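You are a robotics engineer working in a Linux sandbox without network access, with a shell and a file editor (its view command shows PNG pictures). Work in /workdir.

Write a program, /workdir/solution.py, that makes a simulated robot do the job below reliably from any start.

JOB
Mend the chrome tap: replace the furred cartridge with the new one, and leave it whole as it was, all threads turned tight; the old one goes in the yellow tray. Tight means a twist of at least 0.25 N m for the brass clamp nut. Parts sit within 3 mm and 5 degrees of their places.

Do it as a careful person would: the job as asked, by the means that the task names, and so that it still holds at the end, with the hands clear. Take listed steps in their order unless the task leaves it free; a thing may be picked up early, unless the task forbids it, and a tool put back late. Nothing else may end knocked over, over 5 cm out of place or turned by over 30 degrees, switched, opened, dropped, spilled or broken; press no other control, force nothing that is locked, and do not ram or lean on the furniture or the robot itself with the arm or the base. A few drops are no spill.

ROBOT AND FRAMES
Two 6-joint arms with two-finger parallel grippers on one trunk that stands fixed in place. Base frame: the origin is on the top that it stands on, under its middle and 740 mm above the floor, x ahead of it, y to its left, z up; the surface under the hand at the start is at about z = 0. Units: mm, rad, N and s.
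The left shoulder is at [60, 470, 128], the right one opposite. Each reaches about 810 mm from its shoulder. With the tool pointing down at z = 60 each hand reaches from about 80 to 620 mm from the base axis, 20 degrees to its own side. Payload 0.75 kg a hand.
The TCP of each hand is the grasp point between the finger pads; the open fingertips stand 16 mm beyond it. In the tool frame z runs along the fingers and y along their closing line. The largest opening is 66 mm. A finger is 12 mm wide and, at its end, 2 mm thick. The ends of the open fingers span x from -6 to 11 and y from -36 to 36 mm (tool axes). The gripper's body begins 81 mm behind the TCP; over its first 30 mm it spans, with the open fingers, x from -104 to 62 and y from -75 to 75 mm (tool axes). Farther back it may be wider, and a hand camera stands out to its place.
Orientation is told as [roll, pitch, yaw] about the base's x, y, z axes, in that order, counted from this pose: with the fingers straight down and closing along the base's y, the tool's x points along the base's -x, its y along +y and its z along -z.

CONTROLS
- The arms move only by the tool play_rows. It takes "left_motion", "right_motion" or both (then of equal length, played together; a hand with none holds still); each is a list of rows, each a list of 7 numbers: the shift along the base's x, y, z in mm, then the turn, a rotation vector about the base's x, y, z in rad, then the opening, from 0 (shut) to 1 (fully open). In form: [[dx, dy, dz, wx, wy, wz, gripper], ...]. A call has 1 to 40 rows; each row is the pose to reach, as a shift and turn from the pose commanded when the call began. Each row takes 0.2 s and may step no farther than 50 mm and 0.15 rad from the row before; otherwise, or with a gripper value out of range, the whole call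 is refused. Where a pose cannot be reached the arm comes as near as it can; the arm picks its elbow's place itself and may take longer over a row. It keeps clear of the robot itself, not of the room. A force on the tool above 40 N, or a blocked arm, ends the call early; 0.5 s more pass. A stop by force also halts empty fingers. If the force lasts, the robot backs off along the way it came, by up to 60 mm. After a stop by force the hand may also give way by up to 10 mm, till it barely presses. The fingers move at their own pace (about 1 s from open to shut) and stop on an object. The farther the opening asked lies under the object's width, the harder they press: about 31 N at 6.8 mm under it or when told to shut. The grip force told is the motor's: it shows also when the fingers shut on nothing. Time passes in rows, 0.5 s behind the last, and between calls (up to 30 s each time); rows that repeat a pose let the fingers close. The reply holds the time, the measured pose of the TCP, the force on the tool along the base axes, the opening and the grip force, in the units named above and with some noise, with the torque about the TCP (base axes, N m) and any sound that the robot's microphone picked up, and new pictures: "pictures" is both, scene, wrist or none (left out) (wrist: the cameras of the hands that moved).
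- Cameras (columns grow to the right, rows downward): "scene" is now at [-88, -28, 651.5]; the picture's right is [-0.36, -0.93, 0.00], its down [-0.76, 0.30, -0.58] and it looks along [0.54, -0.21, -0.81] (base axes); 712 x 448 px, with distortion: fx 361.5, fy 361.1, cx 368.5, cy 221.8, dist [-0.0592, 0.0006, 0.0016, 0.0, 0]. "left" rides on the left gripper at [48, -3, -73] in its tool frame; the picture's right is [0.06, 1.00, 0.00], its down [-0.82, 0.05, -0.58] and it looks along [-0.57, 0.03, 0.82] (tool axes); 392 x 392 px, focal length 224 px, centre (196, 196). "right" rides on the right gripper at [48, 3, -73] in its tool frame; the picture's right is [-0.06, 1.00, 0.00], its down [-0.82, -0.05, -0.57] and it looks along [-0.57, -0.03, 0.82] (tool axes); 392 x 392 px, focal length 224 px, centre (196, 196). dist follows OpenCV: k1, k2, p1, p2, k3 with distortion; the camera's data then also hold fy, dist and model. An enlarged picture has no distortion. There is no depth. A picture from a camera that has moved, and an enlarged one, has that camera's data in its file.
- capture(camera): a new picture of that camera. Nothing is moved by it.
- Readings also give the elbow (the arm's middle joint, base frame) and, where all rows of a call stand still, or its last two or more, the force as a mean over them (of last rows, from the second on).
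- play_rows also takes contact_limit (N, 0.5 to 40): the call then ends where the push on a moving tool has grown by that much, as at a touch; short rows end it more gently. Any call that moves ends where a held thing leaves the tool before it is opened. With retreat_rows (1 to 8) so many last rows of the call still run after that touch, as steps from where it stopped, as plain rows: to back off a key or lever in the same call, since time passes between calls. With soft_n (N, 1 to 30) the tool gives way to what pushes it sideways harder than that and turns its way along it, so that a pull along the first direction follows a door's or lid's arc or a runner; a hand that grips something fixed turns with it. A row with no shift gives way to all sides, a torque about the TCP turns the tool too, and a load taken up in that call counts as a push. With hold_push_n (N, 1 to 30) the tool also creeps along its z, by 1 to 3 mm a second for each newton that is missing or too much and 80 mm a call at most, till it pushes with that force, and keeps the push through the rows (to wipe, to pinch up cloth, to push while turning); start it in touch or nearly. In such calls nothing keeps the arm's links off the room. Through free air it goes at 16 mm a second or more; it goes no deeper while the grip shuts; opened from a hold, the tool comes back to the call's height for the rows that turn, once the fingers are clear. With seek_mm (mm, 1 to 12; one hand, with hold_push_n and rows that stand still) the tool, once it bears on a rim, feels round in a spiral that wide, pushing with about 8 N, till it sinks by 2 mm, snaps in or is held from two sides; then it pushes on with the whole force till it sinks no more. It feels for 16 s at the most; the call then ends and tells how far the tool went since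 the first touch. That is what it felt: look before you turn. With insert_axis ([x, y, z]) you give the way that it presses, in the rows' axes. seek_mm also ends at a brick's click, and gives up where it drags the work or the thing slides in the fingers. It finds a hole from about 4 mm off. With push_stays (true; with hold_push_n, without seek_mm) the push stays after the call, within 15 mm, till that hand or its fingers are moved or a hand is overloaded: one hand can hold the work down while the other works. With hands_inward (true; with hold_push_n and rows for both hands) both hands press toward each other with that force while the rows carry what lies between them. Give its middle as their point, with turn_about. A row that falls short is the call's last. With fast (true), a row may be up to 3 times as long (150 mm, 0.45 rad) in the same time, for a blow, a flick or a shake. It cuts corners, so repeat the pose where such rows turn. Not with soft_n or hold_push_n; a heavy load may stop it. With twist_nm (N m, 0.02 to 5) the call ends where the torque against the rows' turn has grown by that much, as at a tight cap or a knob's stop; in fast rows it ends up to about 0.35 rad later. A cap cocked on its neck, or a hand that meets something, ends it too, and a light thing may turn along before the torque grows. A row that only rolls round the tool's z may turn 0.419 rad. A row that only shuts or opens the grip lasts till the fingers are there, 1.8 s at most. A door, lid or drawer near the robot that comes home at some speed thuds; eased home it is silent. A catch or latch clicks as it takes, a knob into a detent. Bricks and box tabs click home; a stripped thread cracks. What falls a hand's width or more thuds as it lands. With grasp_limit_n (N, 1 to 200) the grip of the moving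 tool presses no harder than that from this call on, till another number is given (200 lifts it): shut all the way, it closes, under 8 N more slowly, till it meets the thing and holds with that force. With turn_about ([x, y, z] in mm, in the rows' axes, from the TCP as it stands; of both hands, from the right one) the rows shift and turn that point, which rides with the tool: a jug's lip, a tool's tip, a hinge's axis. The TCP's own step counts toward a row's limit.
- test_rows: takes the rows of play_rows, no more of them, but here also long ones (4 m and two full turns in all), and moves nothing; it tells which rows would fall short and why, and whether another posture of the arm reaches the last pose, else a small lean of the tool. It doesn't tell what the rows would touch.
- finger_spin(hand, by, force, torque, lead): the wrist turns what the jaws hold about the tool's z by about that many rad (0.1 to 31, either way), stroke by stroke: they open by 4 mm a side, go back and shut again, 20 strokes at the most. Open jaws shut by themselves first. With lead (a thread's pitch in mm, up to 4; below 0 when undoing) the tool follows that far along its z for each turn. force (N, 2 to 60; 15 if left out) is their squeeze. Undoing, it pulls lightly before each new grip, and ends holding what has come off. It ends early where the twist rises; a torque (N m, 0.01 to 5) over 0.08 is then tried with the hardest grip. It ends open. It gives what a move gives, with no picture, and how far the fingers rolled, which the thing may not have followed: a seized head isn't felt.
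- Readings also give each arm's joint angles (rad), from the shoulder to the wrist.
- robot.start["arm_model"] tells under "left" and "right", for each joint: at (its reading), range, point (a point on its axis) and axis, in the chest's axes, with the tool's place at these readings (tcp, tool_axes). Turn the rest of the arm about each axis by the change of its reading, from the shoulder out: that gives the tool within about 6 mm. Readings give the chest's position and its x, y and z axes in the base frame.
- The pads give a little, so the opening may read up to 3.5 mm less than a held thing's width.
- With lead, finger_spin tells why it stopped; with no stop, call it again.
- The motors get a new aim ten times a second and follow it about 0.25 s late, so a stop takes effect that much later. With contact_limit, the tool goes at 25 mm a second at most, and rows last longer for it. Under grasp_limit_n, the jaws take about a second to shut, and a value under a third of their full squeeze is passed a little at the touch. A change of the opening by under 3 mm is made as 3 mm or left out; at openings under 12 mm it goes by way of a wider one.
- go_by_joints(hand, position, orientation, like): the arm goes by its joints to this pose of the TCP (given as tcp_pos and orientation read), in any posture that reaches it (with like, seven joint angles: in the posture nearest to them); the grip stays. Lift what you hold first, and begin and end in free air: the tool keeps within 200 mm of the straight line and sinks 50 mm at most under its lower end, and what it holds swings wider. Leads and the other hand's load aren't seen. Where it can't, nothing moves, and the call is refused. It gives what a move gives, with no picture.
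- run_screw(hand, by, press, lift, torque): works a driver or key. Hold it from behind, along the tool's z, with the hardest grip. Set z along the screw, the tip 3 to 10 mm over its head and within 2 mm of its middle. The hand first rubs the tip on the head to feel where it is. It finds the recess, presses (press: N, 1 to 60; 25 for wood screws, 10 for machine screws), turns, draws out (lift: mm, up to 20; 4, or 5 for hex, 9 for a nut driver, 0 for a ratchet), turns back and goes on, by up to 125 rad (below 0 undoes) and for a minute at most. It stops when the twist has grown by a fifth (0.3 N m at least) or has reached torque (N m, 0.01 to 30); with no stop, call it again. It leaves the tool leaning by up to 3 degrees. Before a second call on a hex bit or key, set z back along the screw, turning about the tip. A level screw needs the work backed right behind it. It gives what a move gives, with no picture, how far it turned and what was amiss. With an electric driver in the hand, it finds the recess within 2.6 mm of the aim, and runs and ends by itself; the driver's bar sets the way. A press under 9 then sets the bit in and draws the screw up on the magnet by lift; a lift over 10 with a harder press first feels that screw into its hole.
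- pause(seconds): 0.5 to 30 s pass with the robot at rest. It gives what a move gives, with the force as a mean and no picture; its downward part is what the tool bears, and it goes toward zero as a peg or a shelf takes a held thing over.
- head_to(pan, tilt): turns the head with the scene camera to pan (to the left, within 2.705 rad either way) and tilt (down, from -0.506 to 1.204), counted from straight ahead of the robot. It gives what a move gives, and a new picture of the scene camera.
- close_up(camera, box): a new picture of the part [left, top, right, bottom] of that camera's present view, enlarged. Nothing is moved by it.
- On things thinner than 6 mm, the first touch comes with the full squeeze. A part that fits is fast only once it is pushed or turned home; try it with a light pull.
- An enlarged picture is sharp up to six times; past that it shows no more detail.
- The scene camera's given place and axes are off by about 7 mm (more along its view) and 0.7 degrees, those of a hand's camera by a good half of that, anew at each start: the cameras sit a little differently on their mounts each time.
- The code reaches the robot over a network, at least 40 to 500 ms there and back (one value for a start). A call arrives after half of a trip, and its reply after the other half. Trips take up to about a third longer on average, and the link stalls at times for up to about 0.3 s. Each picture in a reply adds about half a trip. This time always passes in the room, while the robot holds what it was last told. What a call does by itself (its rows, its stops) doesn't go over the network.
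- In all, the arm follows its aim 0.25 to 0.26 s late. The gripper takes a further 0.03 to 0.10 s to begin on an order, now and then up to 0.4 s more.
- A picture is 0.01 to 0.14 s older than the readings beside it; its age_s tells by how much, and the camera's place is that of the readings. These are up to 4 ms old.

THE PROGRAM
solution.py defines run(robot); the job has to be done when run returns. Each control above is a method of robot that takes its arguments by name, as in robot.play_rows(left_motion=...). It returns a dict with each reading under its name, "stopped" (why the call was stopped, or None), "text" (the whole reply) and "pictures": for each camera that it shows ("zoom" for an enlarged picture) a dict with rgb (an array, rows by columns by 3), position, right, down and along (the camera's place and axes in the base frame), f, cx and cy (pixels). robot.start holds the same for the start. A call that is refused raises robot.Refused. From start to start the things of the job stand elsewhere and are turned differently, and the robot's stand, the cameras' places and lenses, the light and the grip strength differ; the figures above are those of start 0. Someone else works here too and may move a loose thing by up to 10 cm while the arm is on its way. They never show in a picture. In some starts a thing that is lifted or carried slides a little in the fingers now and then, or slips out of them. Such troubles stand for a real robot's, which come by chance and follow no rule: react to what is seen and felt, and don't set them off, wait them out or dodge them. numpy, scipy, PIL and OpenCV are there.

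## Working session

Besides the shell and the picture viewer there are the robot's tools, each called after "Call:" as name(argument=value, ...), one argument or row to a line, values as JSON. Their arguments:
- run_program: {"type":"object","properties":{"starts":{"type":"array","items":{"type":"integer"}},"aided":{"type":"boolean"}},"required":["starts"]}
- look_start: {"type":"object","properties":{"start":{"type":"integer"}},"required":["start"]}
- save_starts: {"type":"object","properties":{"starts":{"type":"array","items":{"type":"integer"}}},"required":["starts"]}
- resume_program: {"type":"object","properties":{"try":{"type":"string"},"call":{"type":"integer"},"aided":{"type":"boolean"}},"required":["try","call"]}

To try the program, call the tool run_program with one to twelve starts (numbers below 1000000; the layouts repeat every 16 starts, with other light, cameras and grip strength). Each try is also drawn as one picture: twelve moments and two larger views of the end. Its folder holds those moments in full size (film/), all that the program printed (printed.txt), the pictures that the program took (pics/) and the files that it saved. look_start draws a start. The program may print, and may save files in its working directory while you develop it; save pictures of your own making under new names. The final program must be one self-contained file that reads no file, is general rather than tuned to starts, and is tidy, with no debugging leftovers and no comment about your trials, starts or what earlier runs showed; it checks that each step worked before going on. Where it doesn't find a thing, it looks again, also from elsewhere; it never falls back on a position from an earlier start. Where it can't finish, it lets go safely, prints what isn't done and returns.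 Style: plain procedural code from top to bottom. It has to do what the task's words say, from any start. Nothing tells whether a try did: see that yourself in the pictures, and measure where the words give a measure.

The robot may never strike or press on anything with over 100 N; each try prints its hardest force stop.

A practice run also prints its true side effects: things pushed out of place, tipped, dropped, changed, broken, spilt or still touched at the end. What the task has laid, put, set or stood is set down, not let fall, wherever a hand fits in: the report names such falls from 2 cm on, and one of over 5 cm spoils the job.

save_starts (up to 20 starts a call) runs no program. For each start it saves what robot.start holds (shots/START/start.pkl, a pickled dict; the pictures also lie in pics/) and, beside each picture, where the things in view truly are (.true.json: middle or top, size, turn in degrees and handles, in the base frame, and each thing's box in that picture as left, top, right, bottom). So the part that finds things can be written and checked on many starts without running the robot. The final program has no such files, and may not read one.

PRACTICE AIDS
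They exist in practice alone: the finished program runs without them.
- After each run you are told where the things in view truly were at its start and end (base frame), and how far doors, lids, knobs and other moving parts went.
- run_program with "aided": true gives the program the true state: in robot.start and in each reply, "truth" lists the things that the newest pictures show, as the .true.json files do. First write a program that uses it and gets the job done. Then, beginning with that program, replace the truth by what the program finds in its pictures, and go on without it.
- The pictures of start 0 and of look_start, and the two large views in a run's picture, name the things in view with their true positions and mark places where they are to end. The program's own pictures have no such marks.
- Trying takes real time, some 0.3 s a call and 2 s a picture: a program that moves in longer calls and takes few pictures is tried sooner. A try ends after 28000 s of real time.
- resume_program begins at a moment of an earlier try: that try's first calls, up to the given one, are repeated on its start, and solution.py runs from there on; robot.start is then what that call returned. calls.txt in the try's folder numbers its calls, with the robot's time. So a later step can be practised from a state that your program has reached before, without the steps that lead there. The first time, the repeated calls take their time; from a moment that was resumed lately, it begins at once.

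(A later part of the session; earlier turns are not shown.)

```bash
cd /workdir; ls; ls dev; wc -l dev/*.py
```

```text
__pycache__
dev
mont.py
pics
runs
shots
solution.py
start0
an.py
build.sh
core.py
devlog.py
e1.py
e10.py
e11.py
e12.py
e13.py
e14.py
e2.py
e3.py
e4.py
e5.py
e6.py
e7.py
e8.py
e9.py
edge.py
head.py
lab.py
lg.py
lib0.py
parts.py
plot.py
shapes.py
steps.py
t1.py
t10.py
t11.py
t12.py
t13.py
t14.py
t15.py
t16.py
t17.py
t18.py
t19.py
t2.py
t20.py
t21.py
t22.py
t3.py
t4.py
t5.py
t6.py
t7.py
t8.py
t9.py
tr.py
vis.py
   37 dev/an.py
  293 dev/core.py
   46 dev/devlog.py
   19 dev/e1.py
   20 dev/e10.py
   15 dev/e11.py
    5 dev/e12.py
   18 dev/e13.py
    9 dev/e14.py
   14 dev/e2.py
   15 dev/e3.py
   13 dev/e4.py
   18 dev/e5.py
   36 dev/e6.py
   23 dev/e7.py
   15 dev/e8.py
   20 dev/e9.py
   64 dev/edge.py
   21 dev/head.py
   23 dev/lab.py
    9 dev/lg.py
   48 dev/lib0.py
   38 dev/parts.py
   17 dev/plot.py
   80 dev/shapes.py
  329 dev/steps.py
   23 dev/t1.py
   17 dev/t10.py
   12 dev/t11.py
   21 dev/t12.py
   28 dev/t13.py
   17 dev/t14.py
    7 dev/t15.py
    9 dev/t16.py
    8 dev/t17.py
   27 dev/t18.py
   28 dev/t19.py
   17 dev/t2.py
   23 dev/t20.py
   19 dev/t21.py
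   14 dev/t22.py
   28 dev/t3.py
   11 dev/t4.py
   11 dev/t5.py
   32 dev/t6.py
   16 dev/t7.py
   17 dev/t8.py
   16 dev/t9.py
    7 dev/tr.py
  153 dev/vis.py
 1806 total
```

```bash
cd /workdir/dev; cat build.sh; cat head.py vis.py edge.py
```

```text
#!/bin/bash
# build.sh main.py [state.pkl]
cd /workdir/dev
( cat head.py; for f in vis.py edge.py core.py shapes.py parts.py $(ls steps.py 2>/dev/null) devlog.py; do cat $f; echo; echo; done
python3 -c "
import sys,zlib,base64
print('STATE=',repr(base64.b64encode(zlib.compress(open('/workdir/'+sys.argv[1],'rb').read())).decode()) if len(sys.argv)>1 else None)" $2
cat $1 ) > ../solution.py
python3 -m py_compile ../solution.py
import cv2
import numpy as np
from scipy.ndimage import map_coordinates
from scipy.optimize import least_squares
from scipy.spatial.transform import Rotation as Rot

DOWN = np.diag([-1., 1., -1.])
TURNING = [0, 1, 3, 4, 5, 6]
FRICTION = np.array([1.5, 12, 7, 4, 5, 3]) / 1000
GIVE = np.array([5, 6.5, 6.5, 30, 19, 30]) / 1000
STATIONS = dict(
    left=[([-30, 90, 205], -70, 0), ([-10, 75, 200], -125, 0), ([-60, 40, 205], -25, 0), ([-70, 30, 205], 25, 0),
          ([-20, 30, 210], -50, 12), ([-50, 150, 200], -70, 15), ([-10, 150, 110], -90, 5), ([-90, 140, 100], -50, 10)],
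    right=[([-60, -110, 200], 60, 0), ([-30, -115, 190], 120, 0), ([-110, -70, 205], 5, 0), ([-50, -120, 200], 65, 15),
           ([-60, -150, 150], 70, 5), ([-120, -110, 140], 40, 0)])


class Trouble(Exception):
    pass


MAT_Z, SLAB_Z = 9., 29.
SLAB = np.array([65., 90.])      # half sizes of the slab
RES = 2.                         # map pixels per mm
PAD = np.array([90., 115.])


def pose(R, p):
    T = np.eye(4)
    T[:3, :3], T[:3, 3] = R, p
    return T


def inv(T):
    return pose(T[:3, :3].T, -T[:3, :3].T @ T[:3, 3])


def apply(T, X):
    return np.asarray(X, float) @ T[:3, :3].T + T[:3, 3]


def small(v):
    return pose(Rot.from_rotvec(v[3:]).as_matrix(), v[:3])


def told_pose(pic):
    return pose(Rot.from_matrix(np.array([pic['right'], pic['down'], pic['along']]).T).as_matrix(), pic['position'])


def lens(pic):
    return np.array([[pic['f'], 0, pic['cx'] - .5], [0, pic.get('fy', pic['f']), pic['cy'] - .5], [0, 0, 1.]])


def project(K, T, X):
    c = apply(inv(T), X) @ K.T
    return c[..., :2] / np.maximum(c[..., 2:], 1e-6)


def plane_to_pixels(K, T, z):
    W = inv(T)
    return K @ np.c_[W[:3, 0], W[:3, 1], W[:3, 2] * z + W[:3, 3]]


def warp_points(H, xy):
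    q = np.c_[xy, np.ones(len(xy))] @ H.T
    return q[:, :2] / q[:, 2:]


def top_view(img, H, half, res):
    """img redrawn on a plane: columns run along x, rows along y, both from -half."""
    A = np.array([[1 / res, 0, -half[0]], [0, 1 / res, -half[1]], [0, 0, 1]])
    size = tuple(int(2 * h * res) + 1 for h in half)
    return cv2.warpPerspective(img.astype(np.float32), H @ A, size, flags=cv2.INTER_LINEAR | cv2.WARP_INVERSE_MAP)


def grain(g, res):
    g = np.sqrt(np.maximum(g, 0) + 4)
    return cv2.GaussianBlur(g, (0, 0), .7 * res) - cv2.GaussianBlur(g, (0, 0), 4 * res)


def square_up(img, H):
    """Shift, turn and scale H till the slab's side edges and far edge lie where they belong."""
    for reach in (22, 5, 3):
        top = top_view(img, H, PAD, RES)
        core = top[int((PAD[1] - 60) * RES):int((PAD[1] + 60) * RES), int((PAD[0] - 35) * RES):int((PAD[0] + 35) * RES)]
        k = np.median(core[..., 1] / (core[..., 0] + 1))
        teal = top[..., 1] - k * top[..., 0]
        s = np.arange(-reach - 4, reach + 4.01, .25)
        rows, gaps = [], []
        for mid, n, half in [((x, 90 * y), (0, y), 9) for x in (-18, 0, 18) for y in (-1, 1)] + [((65, y), (1, 0), 6) for y in (-50, 50)]:
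            mid, n = np.array(mid, float), np.array(n, float)
            t = np.array([-n[1], n[0]])
            P = (mid + s[:, None, None] * n + np.linspace(-half, half, 25)[:, None] * t + PAD) * RES
            prof = map_coordinates(teal, [P[..., 1], P[..., 0]], order=1, mode='nearest').mean(1)
            step = np.convolve(prof, np.r_[np.ones(8), -np.ones(8)], 'same')
            step[:16] = step[-16:] = 0
            i = int(np.argmax(step))
            lo, hi = prof[i - 10:i - 5].mean(), prof[i + 5:i + 10].mean()
            gaps.append(s[i + 5] - .125 - .25 * np.clip((prof[i - 5:i + 5] - lo) / (hi - lo + 1e-6), 0, 1).sum())
            rows.append([n[0], n[1], mid @ n, n[1] * mid[0] - n[0] * mid[1]])
        fit = least_squares(lambda v: np.array(rows) @ v - gaps, np.zeros(4), loss='soft_l1', f_scale=.5)
        x, y, a, b = fit.x
        H = H @ np.array([[1 + a, -b, x], [b, 1 + a, y], [0, 0, 1]])
    return H, fit.fun


def make_map(img, H):
    """The slab's grain from above and the spots on it that are matched."""
    g = grain(top_view(img.mean(2), H, PAD, RES), RES)
    spots = np.array([(x, y) for x in np.arange(-56, 57, 7.) for y in np.arange(-80, 81, 7.27)])
    return dict(fine=g, coarse=g[::2, ::2].copy(), spots=np.round(spots))


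def match(slab, gray, K, T, res, size, reach, least):
    """Slab spots and the pixels that show them, searched round where the pose T puts them."""
    H = plane_to_pixels(K, T, SLAB_Z)
    ref = slab['fine' if res == RES else 'coarse']
    half = PAD + reach
    scale = np.linalg.norm(T[:3, 3] - [0, 0, SLAB_Z]) / K[0, 0] * res
    if scale < .8:
        gray = cv2.GaussianBlur(gray, (0, 0), .45 / scale)
    g = grain(top_view(gray, H, half, res), res)
    h, r = int(size * res), int(reach * res)
    spots, seen = [], []
    for xy in slab['spots'][::1 if reach < 8 else 2]:
        if (np.abs(xy) + size > SLAB).any():
            continue
        u, v = ((xy + PAD) * res).astype(int)
        c = cv2.matchTemplate(g[v - h:v + h + 2 * r + 1, u - h:u + h + 2 * r + 1], ref[v - h:v + h + 1, u - h:u + h + 1], cv2.TM_CCOEFF_NORMED)
        _, best, _, (i, j) = cv2.minMaxLoc(c)
        if best < least or not (0 < i < 2 * r and 0 < j < 2 * r):
            continue
        sub = [.5 * (a - b) / (a + b - 2 * best - 1e-9) for a, b in ((c[j, i - 1], c[j, i + 1]), (c[j - 1, i], c[j + 1, i]))]
        spots.append(xy)
        seen.append(xy + (np.array([i, j]) + sub - r) / res)
    return np.array(spots).reshape(-1, 2), np.array(seen).reshape(-1, 2), H


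def locate(slab, pic, guess, wide=True):
    """The true pose of a camera from the slab's grain, with the matches used; None where too little is seen."""
    gray, K, T = pic['rgb'].astype(np.float32).mean(2), lens(pic), guess
    for res, size, reach, least, tol in ([(1, 11, 45, .5, 3.)] if wide else []) + [(1, 9, 10, .6, 1.2), (2, 7, 3, .75, .6), (2, 7, 2, .8, .4)]:
        spots, seen, H = match(slab, gray, K, T, res, size, reach, least)
        if len(spots) < 6:
            return None
        _, ok = cv2.estimateAffine2D(spots, seen, ransacReprojThreshold=tol, maxIters=3000)
        if ok is None or ok.sum() < 6:
            return None
        ok = ok.ravel() > 0 if reach > 2 else np.ones(len(ok), bool)
        spots, px = spots[ok], warp_points(H, seen[ok])
        X, mm = np.c_[spots, np.full(len(spots), SLAB_Z)], np.linalg.norm(T[:3, 3] - [0, 0, SLAB_Z]) / K[0, 0]
        prior = np.repeat([.01, 2.], 3) * tol / 3
        fit = least_squares(lambda v: np.r_[(project(K, T @ small(v), X) - px).ravel() * mm, v * prior], np.zeros(6), loss='soft_l1', f_scale=tol / 4, x_scale=[100] * 3 + [1] * 3)
        T = T @ small(fit.x)
    good = np.hypot(*fit.fun[:-6].reshape(-1, 2).T) < .45
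    if good.sum() < 12:
        return None
    cov = np.linalg.inv(fit.jac.T @ fit.jac) * np.mean(fit.fun[:-6].reshape(-1, 2)[good] ** 2) * 4
    return dict(T=T, K=K, spots=spots[good], px=px[good], mm=mm, rms=np.sqrt(np.mean(fit.fun[:-6].reshape(-1, 2)[good] ** 2)), sigma=np.degrees(np.sqrt(np.trace(cov[3:, 3:]))))


def true_shape(views):
    """The stretch, shear and keystone of the map that make all views of it agree."""
    def bend(v):
        return np.array([[1 + v[0], v[1], 0], [0, 1, 0], [v[2] / 100, v[3] / 100, 1]])

    def gaps(v):
        out = [v[:4] * 5]
        for k, w in enumerate(views):
            X = np.c_[warp_points(bend(v), w['spots']), np.full(len(w['spots']), SLAB_Z)]
            out.append((project(w['K'], w['T'] @ small(v[4 + 6 * k:10 + 6 * k]), X) - w['px']).ravel() * w['mm'])
        return np.concatenate(out)
    fit = least_squares(gaps, np.zeros(4 + 6 * len(views)), x_scale='jac')
    return bend(fit.x)
def slopes(pic, blur=1.):
    g = cv2.GaussianBlur(np.sqrt(pic['rgb'].astype(np.float32) + 4), (0, 0), blur)
    return cv2.Sobel(g, cv2.CV_32F, 1, 0, scale=.125 * blur), cv2.Sobel(g, cv2.CV_32F, 0, 1, scale=.125 * blur)


def sample(img, px):
    flat = px.reshape(-1, px.shape[-2], 2).astype(np.float32)
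    return cv2.remap(img, flat[..., 0], flat[..., 1], cv2.INTER_LINEAR).reshape(px.shape[:-1] + img.shape[2:])


def edge_strength(slope, px, normal):
    """How strongly the colour changes at these pixels across, and not along, the expected edge."""
    gx, gy = sample(slope[0], px), sample(slope[1], px)
    nx, ny = normal[..., :1], normal[..., 1:]
    return np.maximum(np.linalg.norm(gx * nx + gy * ny, axis=-1) - np.linalg.norm(gy * nx - gx * ny, axis=-1), 0)


def line(a, b, n=12):
    a, b = np.array(a, float), np.array(b, float)
    return np.c_[a + np.linspace(.08, .92, n)[:, None] * (b - a), np.tile((b - a) / np.linalg.norm(b - a), (n, 1))]


def circle(r, z, start=0, end=360, n=60):
    a = np.radians(np.linspace(start, end, n, endpoint=False))
    return np.c_[r * np.cos(a), r * np.sin(a), np.full(n, z), -np.sin(a), np.cos(a), np.zeros(n)]


def drawn(K, T, outline):
    """Pixels and pixel normals of an outline (rows of point and direction) for a camera at T."""
    px = project(K, T, outline[..., :3])
    t = project(K, T, outline[..., :3] + .05 * outline[..., 3:]) - px
    return px, t[..., ::-1] * [1, -1] / (np.linalg.norm(t, axis=-1, keepdims=True) + 1e-12)


def fit_outline(views, spread, tries=(), reaches=(8, 5, 3, 2), cap=.25):
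    """Find the numbers v that lay outlines on the pictures' edges.

    Each view is (picture, function of v that gives pixels and normals). The best of the tries is refined;
    spread says how far each number is expected from zero. Gives v and the share of the outline that was seen.
    """
    spread = np.array(spread, float)
    v = np.zeros(len(spread))
    if len(tries):
        coarse = [slopes(pic, 2.) for pic, _ in views]
        score = [np.mean([np.minimum(edge_strength(s, *draw(t)), cap).mean() for s, (_, draw) in zip(coarse, views)]) for t in tries]
        v = np.array(tries[int(np.argmax(score))], float)
    fine = [slopes(pic, 1.2) for pic, _ in views]
    for reach in reaches:
        s = np.arange(-reach, reach + .01, .25)
        marks = []
        for slope, (_, draw) in zip(fine, views):
            px, n = draw(v)
            e = edge_strength(slope, px[:, None] + s[:, None] * n[:, None], n[:, None])
            i = np.argmax(e * (1 - .5 * (s / reach) ** 2), 1)
            peak = e[np.arange(len(i)), i]
            weight = np.clip(peak / (.4 * cap), 0, 1) * (np.abs(s[i]) < reach)
            marks.append((px + s[i, None] * n, n, weight))

        def gaps(u):
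            return np.concatenate([((draw(u * spread)[0] - at) * n).sum(1) * w for (_, draw), (at, n, w) in zip(views, marks)] + [.3 * u])
        fit = least_squares(gaps, v / spread, loss='cauchy', f_scale=max(.6, reach / 4), diff_step=1e-4, x_scale=1.)
        v = fit.x * spread
    weight = np.concatenate([m[2] for m in marks])
    return v, np.mean((np.abs(fit.fun[:len(weight)]) < 1.2 * weight) & (weight > .4))
```

```bash
cd /workdir/dev; cat core.py
```

```text
def rotation(v):
    return cv2.Rodrigues(np.asarray(v, float))[0]


def rotation_vector(R):
    return Rot.from_matrix(R).as_rotvec()


def aimed(p, yaw, tilt=0.):
    """Tool pose at p, turned by yaw about the vertical, the fingers swung forward by tilt (degrees)."""
    return pose(rotation([0, 0, np.radians(yaw)]) @ rotation([0, -np.radians(tilt), 0]) @ DOWN, p)


def moved(T, shift):
    return pose(T[:3, :3], T[:3, 3] + shift)


def gap(A, B):
    """Shift and rotation vector that lead from pose B to pose A."""
    return np.r_[A[:3, 3] - B[:3, 3], rotation_vector(A[:3, :3] @ B[:3, :3].T)]


def act(job, control, **arguments):
    reply = getattr(job['robot'], control)(**arguments)
    if 'left_tcp_pos' in reply:
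        job['now'] = reply
    return reply


def read_pose(job, hand):
    now = job['now']
    return pose(Rot.from_euler('xyz', now[hand + '_orientation']).as_matrix() @ DOWN, now[hand + '_tcp_pos'])


def new_arm(job, hand):
    start = job['now']
    model, chest = start['arm_model'][hand], np.array(start['chest position'], float)
    axes = np.array(model['axis'], float)[TURNING]
    return dict(at=np.array(model['at'], float)[TURNING], points=np.array(model['point'], float)[TURNING] + chest,
                axes=axes / np.linalg.norm(axes, axis=1, keepdims=True), range=np.array(model['range'], float)[TURNING],
                home=pose(Rot.from_matrix(np.array(model['tool_axes']).T).as_matrix(), np.array(model['tcp']) + chest),
                mount=inv(read_pose(job, hand)) @ told_pose(start['pictures'][hand]),
                errors=np.zeros(24), trim=np.eye(4), views=[], grip=1., told=DOWN)


def chain(arm, q):
    """Tool pose and Jacobian at the joint angles q."""
    T, axes, points = np.eye(4), [], []
    for angle, axis, point in zip(q - arm['at'], arm['axes'], arm['points']):
        axes.append(T[:3, :3] @ axis)
        points.append(apply(T, point))
        R = rotation(axis * angle)
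        T = T @ pose(R, point - R @ point)
    T = T @ arm['home']
    return T, np.r_[np.cross(axes, T[:3, 3] - points).T, np.transpose(axes)]


def solve_joints(arm, forward, goal, q):
    """Joint angles near q at which forward gives the goal, and how many mm are left over."""
    weight = np.repeat([1., 200.], 3)
    for _ in range(40):
        miss = gap(goal, forward(q)) * weight
        if np.abs(miss).max() < .01:
            break
        J = chain(arm, q)[1] * weight[:, None]
        step = np.linalg.solve(J.T @ J + 4 * np.eye(6), J.T @ miss)
        q = np.clip(q + step / max(1, np.abs(step).max() / .4), *arm['range'].T)
    return q, np.linalg.norm(miss)


def joints(job, hand):
    arm = job[hand]
    q = np.array(job['now'][hand + '_joint angles'], float)[TURNING]
    return solve_joints(arm, lambda a: chain(arm, a)[0], read_pose(job, hand), q)[0]


def bent_tool(job, arm, q, errors):
    """The tool in the tap's frame, given the joints' offsets and sag and the errors of foot and flange."""
    T, J = chain(arm, q)
    load = -(J[:3] + np.cross(J[3:].T, -110 * T[:3, 2]).T)[2] / 500
    return small(errors[12:18]) @ job['base'] @ chain(arm, q + errors[:6] + errors[6:12] * load)[0] @ small(np.r_[errors[18:21], 0, 0, 0])


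def tool_at(job, hand, q):
    return job[hand]['trim'] @ bent_tool(job, job[hand], q, job[hand]['errors'])


def tool(job, hand):
    return tool_at(job, hand, joints(job, hand))


def calibrate(job, hand):
    arm = job[hand]
    spread = np.r_[[.05] * 6, 0.001, .03, .05, .03, .03, .001, 8, 8, 8, .006, .006, .02, .3, .3, .7, .007, .007, .007]

    def camera(errors):
        tips = pose(np.eye(3), [0, 0, 16])
        return tips @ small(np.r_[0, 0, 0, errors[21:]]) @ inv(tips) @ arm['finger_mount']

    def gaps(u):
        errors = u * spread
        return np.r_[np.ravel([gap(bent_tool(job, arm, w['q'], errors) @ camera(errors), w['T']) / np.repeat([.4, .0017], 3) / max(1, w['sigma'] / .15) for w in arm['views']]), u]
    fit = least_squares(gaps, arm['errors'] / spread, loss='soft_l1', f_scale=2., max_nfev=12)
    arm['errors'], arm['trim'] = fit.x * spread, np.eye(4)
    arm['mount'] = camera(arm['errors'])
    return np.sqrt(np.mean(fit.fun[:-24] ** 2))


def joints_for(job, hand, goal):
    return solve_joints(job[hand], lambda q: tool_at(job, hand, q), goal, joints(job, hand))


def play(job, hand, steps, grip=None, **options):
    arm = job[hand]
    if grip is not None:
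        arm['grip'] = float(np.clip(grip, 0, 1))
    before = read_pose(job, hand)
    reply = act(job, 'play_rows', **{hand + '_motion': [[float(x) for x in s] + [arm['grip']] for s in steps]}, **options)
    turn = steps[-1][3:]
    if reply['stopped']:
        turn = turn * np.clip(gap(read_pose(job, hand), before)[3:] @ turn / (turn @ turn + 1e-9), 0, 1)
    arm['told'] = rotation(turn) @ arm['told']
    return reply


def ramp(change, pace=25.):
    n = max(1, int(np.ceil(max(np.linalg.norm(change[:3]) / min(pace, 30), np.linalg.norm(change[3:]) / min(.095, pace / 180)))))
    return [change * (i + 1) / n for i in range(n)]


def lag(job, hand, q):
    """How far friction holds each joint behind its aim, as the motors' torques tell."""
    T, J = chain(job[hand], q)
    at_wrist = J[:3] + np.cross(J[3:].T, -199.7 * T[:3, 2]).T
    return -GIVE * (at_wrist.T @ job['now'][hand + '_contact_force'] / 1000 + J[3:].T @ job['now'][hand + '_wrist_torque'])


def go(job, hand, goal, pace=25., grip=None, rest=0, **options):
    """Move the true tool straight to the goal, each joint's aim leading by what its friction takes."""
    arm, start, q = job[hand], tool(job, hand), joints(job, hand)
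    behind = np.clip(lag(job, hand, q), -FRICTION, FRICTION)
    rows, moving, stirred = [], np.zeros(6), np.zeros(6)
    for step in ramp(gap(goal, start), pace):
        on_way, last = pose(rotation(step[3:]) @ start[:3, :3], start[:3, 3] + step[:3]), q
        q, short = solve_joints(arm, lambda a: tool_at(job, hand, a), on_way, last)
        if short > 3:
            raise Trouble('the %s hand cannot reach %s' % (hand, on_way[:3, 3].round()))
        moving = np.clip(moving + (q - last) / .04, -1, 1)
        stirred = np.maximum(stirred, np.abs(moving))
        rows.append(gap(chain(arm, q + FRICTION * moving - stirred * behind)[0], read_pose(job, hand)))
    return play(job, hand, rows + rows[-1:] * rest, grip, **options)


def picture(job, camera, box=None):
    if box is None:
        return act(job, 'capture', camera=camera)['pictures'][camera]
    return act(job, 'close_up', camera=camera, box=[int(round(b)) for b in box])['pictures']['zoom']


def finger_outline(width):
    out = []
    for side in (-1, 1):
        m = np.array([1, side, 1.])
        front, back = np.array([4.8, width / 2, 16]), np.array([-4.8, width / 2 - .1, 16])
        out += [line(front * m, back * m), line((front + [0, 2, 0]) * m, (front + [3.52, 8.41, -16]) * m), line(back * m, (back + [-6.19, 1.67, -16]) * m)]
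    return np.vstack(out) + [4.05, 0, -.8, 0, 0, 0]


def find_fingers(job, hand):
    """Where the hand's camera sits, as told by the fingertips in its picture."""
    arm, views = job[hand], []
    for grip in (.35, 1.):
        play(job, hand, [np.zeros(6)] * 2, grip)
        pic = picture(job, hand, [88, 68, 304, 284])
        outline = finger_outline(job['now'][hand + '_gripper_width'])
        views.append((pic, lambda v, K=lens(pic), outline=outline: drawn(K, arm['mount'] @ small(v), outline)))
    tries = [(x, y, z, 0, 0, 0) for x in np.arange(-12, 12.1, .75) for y in np.arange(-12, 12.1, .75) for z in range(-9, 10, 3)]
    v, seen = fit_outline(views, [5, 5, 5, .004, .004, .007], tries)
    arm['finger_mount'] = arm['mount'] = arm['mount'] @ small(v)
    print(hand, 'fingers', v.round(3), round(seen, 2))
    return seen > .6


def on_plane(pic, middle, z, half, res):
    """A camera's picture redrawn on the level plane at z round middle (base frame), lens distortion removed."""
    x, y = np.meshgrid(*[np.arange(-h, h + 1e-6, 1 / res) + m for h, m in zip(half, middle)])
    c = apply(inv(told_pose(pic)), np.stack([x, y, np.full_like(x, z)], -1))
    px = cv2.projectPoints(c.reshape(-1, 3), np.zeros(3), np.zeros(3), lens(pic), np.array(pic.get('dist', np.zeros(5)), float))[0]
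    return sample(pic['rgb'].astype(np.float32), px.reshape(x.shape + (2,)))


def box_round(pic, points, aspect=1.):
    """A box of the given shape in this camera's view that holds these points of its own frame."""
    px = cv2.projectPoints(np.array(points, float), np.zeros(3), np.zeros(3), lens(pic), np.array(pic.get('dist', np.zeros(5)), float))[0][:, 0]
    size = np.array(pic['rgb'].shape[1::-1], float)
    half = np.minimum(max(np.ptp(px[:, 0]) / aspect, np.ptp(px[:, 1])) / 2 * np.array([aspect, 1]), size / 2)
    mid = np.clip((px.min(0) + px.max(0)) / 2, half, size - half)
    return np.r_[mid - half, mid + half]


def find_slab(pic):
    """Middle and turn of the granite slab: the speckled patch inside the teal mat."""
    res, middle, half = .5, np.array([330., 0.]), np.array([330., 480.])
    top = cv2.GaussianBlur(on_plane(pic, middle, MAT_Z, half, res), (0, 0), 1)
    green = np.log((top[..., 1] + 3) / (top[..., 0] + 3))
    wood = np.median(green[(top[..., 0] > 1.3 * top[..., 2]) & (top[..., 1] > 30)])
    teal = ((green > wood + .25) & (top[..., 1] > .8 * top[..., 2]) & (top[..., 1] > 15)).astype(np.uint8)
    teal = cv2.morphologyEx(teal, cv2.MORPH_OPEN, np.ones((3, 3), np.uint8))
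    contours = cv2.findContours(teal, cv2.RETR_EXTERNAL, cv2.CHAIN_APPROX_NONE)[0]
    if not contours:
        return None
    centre, size, angle = cv2.minAreaRect(max(contours, key=cv2.contourArea))
    if abs(max(size) / res - 588) > 45 or abs(min(size) / res - 318) > 45:
        return None
    turn = np.radians((angle + 45) % 90 - 45)
    return np.array(centre) / res - half + middle + rotation([0, 0, turn])[:2, :2] @ [40, 0], turn


def map_slab(job):
    for pan, tilt in ((0, .95), (0, .8), (.3, .95), (-.3, .95)):
        pic = act(job, 'head_to', pan=pan, tilt=tilt)['pictures']['scene']
        found = find_slab(pic)
        if found is None:
            continue
        job['base'] = pose(np.eye(3), np.r_[-found[0], 0])
        job['base'] = small([0, 0, 0, 0, 0, -found[1]]) @ job['base']
        corners = [(x, y, SLAB_Z) for x in (-88, 88) for y in (-113, 113)]
        near = picture(job, 'scene', box_round(pic, apply(inv(job['base'] @ told_pose(pic)), corners), 1.59))
        H, misfit = square_up(near['rgb'], plane_to_pixels(lens(near), job['base'] @ told_pose(near), SLAB_Z))
        if np.abs(misfit).max() < 2:
            job['slab'] = make_map(near['rgb'], H)
            job['slab'].update(rgb=near['rgb'], H=H)
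            job['overview'] = pic
            return
    raise Trouble('the tap was not found')


def survey(job, hand, stations):
    """Learn how the arm truly stands from pictures of the slab, taken at these tool poses."""
    arm = job[hand]
    for station in stations:
        if joints_for(job, hand, station)[1] > 1:
            continue
        go(job, hand, station, 35, rest=2)
        pic, q = picture(job, hand, [49, 0, 343, 294]), joints(job, hand)
        view = locate(job['slab'], pic, tool_at(job, hand, q) @ arm['mount'])
        if view is not None:
            arm['views'].append(dict(view, q=q, pic=pic))
            if len(arm['views']) < 3:
                calibrate(job, hand)
    if len(arm['views']) < 4:
        raise Trouble('the %s camera does not make out the slab' % hand)


def refine_map(job, hand):
    arm, slab = job[hand], job['slab']
    for _ in range(2):
        slab['H'] = square_up(slab['rgb'], slab['H'] @ np.linalg.inv(true_shape(arm['views'])))[0]
        slab.update(make_map(slab['rgb'], slab['H']))
        for view in arm['views']:
            view.update(locate(slab, view['pic'], view['T'], False) or {})


def look(job, hand, box=None):
    """A picture of the hand's camera with its true pose, which is checked against the slab where that shows."""
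    arm = job[hand]
    pic, q = picture(job, hand, box), joints(job, hand)
    guess = tool_at(job, hand, q) @ arm['mount']
    view = locate(job['slab'], pic, guess, False)
    pic['sure'] = view is not None and view['sigma'] < .3
    if pic['sure']:
        arm['trim'] = view['T'] @ inv(guess) @ arm['trim']
    pic['T'] = tool_at(job, hand, q) @ arm['mount']
    job['looked'] = None if view is None else (len(view['spots']), round(float(view['sigma']), 2), gap(view['T'] @ inv(arm['mount']), guess @ inv(arm['mount'])).round(3))
    return pic


def get_ready(job):
    for hand in ('left', 'right'):
        job[hand] = new_arm(job, hand)
    job['base'] = np.eye(4)
    for hand, side in (('left', 1), ('right', -1)):
        go(job, hand, aimed([210, 320 * side, 280], -45 * side), 30)
    map_slab(job)
    for hand, side in (('left', 1), ('right', -1)):
        go(job, hand, aimed([-100, 200 * side, 200], -60 * side, 0), 40, rest=1)
        if not find_fingers(job, hand):
            raise Trouble('fingers')
        survey(job, hand, [aimed(*station) for station in STATIONS[hand]])
        if hand == 'left':
            refine_map(job, hand)
        print('calibration', hand, round(calibrate(job, hand), 2), len(job[hand]['views']))
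        go(job, hand, aimed([-130, 230 * side, 220], -45 * side), 30)
```

```bash
cd /workdir/dev; cat shapes.py parts.py devlog.py
```

```text
# Each part is told from the middle of its top face: arcs are (radius, height, from, to) in degrees from the
# side that faces the camera, flanks (radius, bottom, top); seat is the top's height on the tap, hold the
# height of the pads' middle, width what the gripper reads on it.
PARTS = dict(
    lever=dict(arcs=[(22.5, 0, 0, 360), (24, -1.5, -60, 60)], height=26, seat=165, hold=-5, width=46.7, place=(-95, 235)),
    shroud=dict(arcs=[(25.15, 0, 0, 360), (9.8, 0, 0, 360)], height=38, seat=139, hold=-14, width=48.7, place=(0, 235)),
    nut=dict(arcs=[(21.15, 0, 0, 360), (9.6, 0, 0, 360)], height=27, seat=133, hold=-5, width=40.3, place=(-50, 150)),
    ring=dict(arcs=[(16.1, 0, 0, 360), (16.1, -9, -65, 65), (9.6, -1, -70, 70), (9.5, -8, 130, 230)], height=9, seat=129, hold=7, width=30., place=(35, 145)),
    cartridge=dict(arcs=[(12.5, -23.3, -100, 100), (12.5, -61, -70, 70), (9, -23.3, -70, 70), (9, -.7, -100, 100)], flanks=[(12.5, -61, -23.3), (9, -23.3, -1)],
                   height=65.5, seat=143.5, hold=-3, width=16.5),
    socket=dict(arcs=[(16.55, 0, 0, 360), (13.2, -1.5, 0, 360), (25.15, -13, -110, 110)], seat=114),
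    stem=dict(arcs=[(12.5, -23.3, -90, 90), (9, -23.3, -70, 70), (9, -.7, -110, 110)], boxes=[(4.2, 4.2, 13.8)], seat=143.5),
    tray=dict(boxes=[(45, 55, 0), (40, 50, 0)], height=30))


def outline_of(part, P, eye):
    """The edges that a part at the pose P shows to an eye."""
    x, y, _ = apply(inv(P), eye)
    turned = [circle(r, z, a, b, int(np.clip(r * (b - a) / 100, 16, 70))) for r, z, a, b in part.get('arcs', [])]
    for r, low, high in part.get('flanks', []):
        a = np.arccos(r / max(r, np.hypot(x, y)))
        turned += [line([r * np.cos(a), side * r * np.sin(a), low], [r * np.cos(a), side * r * np.sin(a), high], int((high - low) / 2)) for side in (-1, 1)]
    fixed = []
    for a, b, z in part.get('boxes', []):
        corners = [(a, b, z), (-a, b, z), (-a, -b, z), (a, -b, z)]
        fixed += [line(corners[i - 1], corners[i]) for i in range(4)]
    facing = P @ small([0, 0, 0, 0, 0, np.arctan2(y, x)])
    return np.vstack([np.c_[apply(Q, edge[:, :3]), edge[:, 3:] @ Q[:3, :3].T] for Q, edges in ((facing, turned), (P, fixed)) for edge in edges])


def grid(reach, step):
    axes = [np.arange(-np.ceil(r / step), np.ceil(r / step) + 1) * step for r in reach]
    return np.stack(np.meshgrid(*axes), -1).reshape(-1, len(reach))


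def scan(pic, slope, outline, shifts):
    """How well an outline lies on the picture's edges at each of these shifts."""
    scores = []
    for some in np.array_split(shifts, len(shifts) // 2000 + 1):
        px, normal = drawn(lens(pic), pic['T'], outline + np.c_[some, 0 * some][:, None])
        scores.append(np.minimum(edge_strength(slope, px, normal) / .25, 1).mean(1))
    return np.concatenate(scores)


def fit_part(pic, part, guess, reach, turn=(0, 0, 0), turns=(0,)):
    """The pose of a part near the guess, and the share of its outline that was seen.

    It is sought within reach (mm along its own axes) and at each of the turns; turn tells how freely it may then lean and turn.
    """
    K, eye = lens(pic), pic['T'][:3, 3]
    scale = K[0, 0] / np.linalg.norm(guess[:3, 3] - eye)
    wide = np.array(reach) * (np.array(reach) > 1)
    step = max(2.5 / scale, (np.prod(2 * wide[wide > 0]) * len(turns) / 20000) ** (1 / (wide > 0).sum()))
    shifts, slope = grid(wide, step) @ guess[:3, :3].T, slopes(pic, .8 * step * scale)
    starts = [guess @ small([0, 0, 0, 0, 0, np.radians(a)]) for a in turns]
    scores = np.array([scan(pic, slope, outline_of(part, start, eye), shifts) for start in starts])
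    i, j = np.unravel_index(np.argmax(scores), scores.shape)
    start = moved(starts[i], shifts[j])
    spread = np.maximum(np.r_[np.minimum(reach, 5), turn], [1e-3] * 3 + [1e-5] * 3)
    v, seen = fit_outline([(pic, lambda v: drawn(K, pic['T'], outline_of(part, start @ small(v), eye)))], spread, reaches=(4, 3, 2))
    return start @ small(v), seen


def face(pic, P, half, res):
    """The picture redrawn on the plane through P's x and y axes."""
    return top_view(pic['rgb'], plane_to_pixels(lens(pic), inv(P) @ pic['T'], 0), [half, half], res)


def lever_turn(pic, P):
    """P turned so that its y axis runs from the lever's blue dot to its red one; None if they don't show."""
    top = np.log(cv2.GaussianBlur(face(pic, P, 12, 4), (0, 0), 2) + 8)
    top -= np.median(top, (0, 1))
    dots = []
    for colour in (top[..., 0] - top[..., 1], top[..., 2] - top[..., 0]):
        m = cv2.moments(np.clip(colour - colour.max() / 2, 0, None))
        if colour.max() < .3:
            return None
        dots.append(np.array([m['m10'], m['m01']]) / m['m00'] / 4 - 12)
    across = dots[0] - dots[1]
    return P @ small([0, 0, 0, 0, 0, np.arctan2(-across[0], across[1])])
def roll(job, hand, angle, rise=0., pace=.4, grip=None, rest=0, **options):
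    """Turn the last joint alone, anticlockwise from above, and rise meanwhile."""
    axis = -job[hand]['told'][:, 2]
    n = int(np.ceil(abs(angle) / pace))
    return play(job, hand, [np.r_[axis * rise, axis * angle] * min(1, (i + 1) / n) for i in range(n + rest)], grip, **options)


def settle(job, hand, goal, within=1., times=4, pace=25., **options):
    for _ in range(times):
        go(job, hand, goal, pace, **options)
        miss = gap(goal, tool(job, hand))
        if np.linalg.norm(miss[:2]) < within and abs(miss[2]) < 2 * within:
            break
    return miss


PADS = 4.


def over(xy, z, yaw, tilt=0., pads=PADS):
    """Tool pose that has the middle of the pads over xy."""
    return aimed([xy[0], xy[1], z], yaw, tilt) @ pose(np.eye(3), [-pads, 0, 0])


def heading(T):
    return np.degrees(np.arctan2(-T[0, 1], T[1, 1]))


def grip(job, hand, opening):
    play(job, hand, [np.zeros(6)], opening)
    return job['now'][hand + '_gripper_width']


def approach(job, hand, goal, step=14.):
    """Go straight up or down to the goal in short legs, righting the course after each."""
    for leg in range(int(np.ceil(abs(tool(job, hand)[2, 3] - goal[2, 3]) / step)), 0, -1):
        rest = (tool(job, hand)[2, 3] - goal[2, 3]) * (leg - 1) / leg
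        go(job, hand, moved(goal, [0, 0, rest]), 7)
import json, pickle, base64, zlib
np.set_printoptions(precision=3,suppress=True,linewidth=200)
class Logger:
    def __init__(s,robot,n=0):
        s.robot=robot;s.start=robot.start;s.Refused=robot.Refused;s.n=n-1;s.job=None;s.truth={};s.note('start',{},robot.start)
    def note(s,name,kw,r):
        s.n+=1
        d={k:v for k,v in r.items() if k!='pictures'}
        for c,p in r.get('pictures',{}).items():
            cv2.imwrite('p%03d_%s.png'%(s.n,c),p['rgb'][:,:,::-1]); d.setdefault('pics',{})[c]={k:v for k,v in p.items() if k!='rgb'}
        tr=r.get('truth') or []
        for t in (tr['things'] if isinstance(tr,dict) else tr):
            if 'centre' in t: s.truth[t['name']]=t
        x={}
        j=s.job
        if j and 'left' in j and 'right' in j and 'base' in j:
            old=j['now']
            if 'left_tcp_pos' in r: j['now']=r
            for h in('left','right'): x[h]=tool(j,h);x[h+'_mount']=j[h]['mount']
            j['now']=old
        with open('log.jsonl','a') as f: f.write(json.dumps(dict(n=s.n,call=name,kw=kw,r=d,x=x),default=lambda o:np.array(o).tolist())+'\n')
        return r
    def __getattr__(s,name):
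        return lambda **kw: s.note(name,kw,getattr(s.robot,name)(**kw))
def show(job,t='',h='left'):
    r=job['now'];T=tool(job,h);e=np.degrees(Rot.from_matrix(T[:3,:3]@DOWN).as_euler('xyz'))
    extra=[l for l in r['text'].split('\n') if not l.startswith(('left_','right_','clock','chest','head','left joints','right joints'))]
    print(job['robot'].n,t,'p',T[:3,3].round(1),'o',e.round(1),'F',r[h+'_contact_force'],'T',r[h+'_wrist_torque'],'w',r[h+'_gripper_width'],r[h+'_grasp_force'],' | '.join(extra)[:400])
def save_state(job,name='state'):
    j={k:v for k,v in job.items() if k not in('robot','now')}
    for h in('left','right'): j[h]=dict(j[h],pic=None,views=[{k:v for k,v in w.items() if k!='pic'} for w in j[h]['views']])
    j['n']=job['robot'].n
    pickle.dump(j,open('%s_%d.pkl'%(name,job['robot'].n),'wb'));print('SAVED',name,job['robot'].n)
def dev_job(robot):
    old=pickle.loads(zlib.decompress(base64.b64decode(STATE))) if STATE else {}
    robot=Logger(robot,old.pop('n',0));job=dict(robot=robot,now=robot.start)
    job.update(old)
    robot.job=job
    return job
def truths(job,*names):
    for k,t in job['robot'].truth.items():
        if any(n in k for n in names): print('   TRUTH',k,t['centre'],t['size'],'yaw',t['yaw'],'tilt',t['tilt'],t['foot_top_z'])
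def report(job,t,P,seen,H=None):
    key=dict(lever='lever',shroud='shroud',nut='nut',ring='ring',cartridge=job.get('which','furred'),socket='body')[t.split()[-1]]
    tr=[v for k,v in job['robot'].truth.items() if key in k]
    print(job['robot'].n,' ',t,P[:3,3].round(1),'lean',np.degrees(P[:2,2]).round(1),'seen %.2f'%seen,'' if H is None else 'in tool %s'%H[:3,3].round(1),'slab',job.get('looked') and job['looked'][:2],'| T',*[(v['centre'],v['yaw'],v['tilt']) for v in tr])
```

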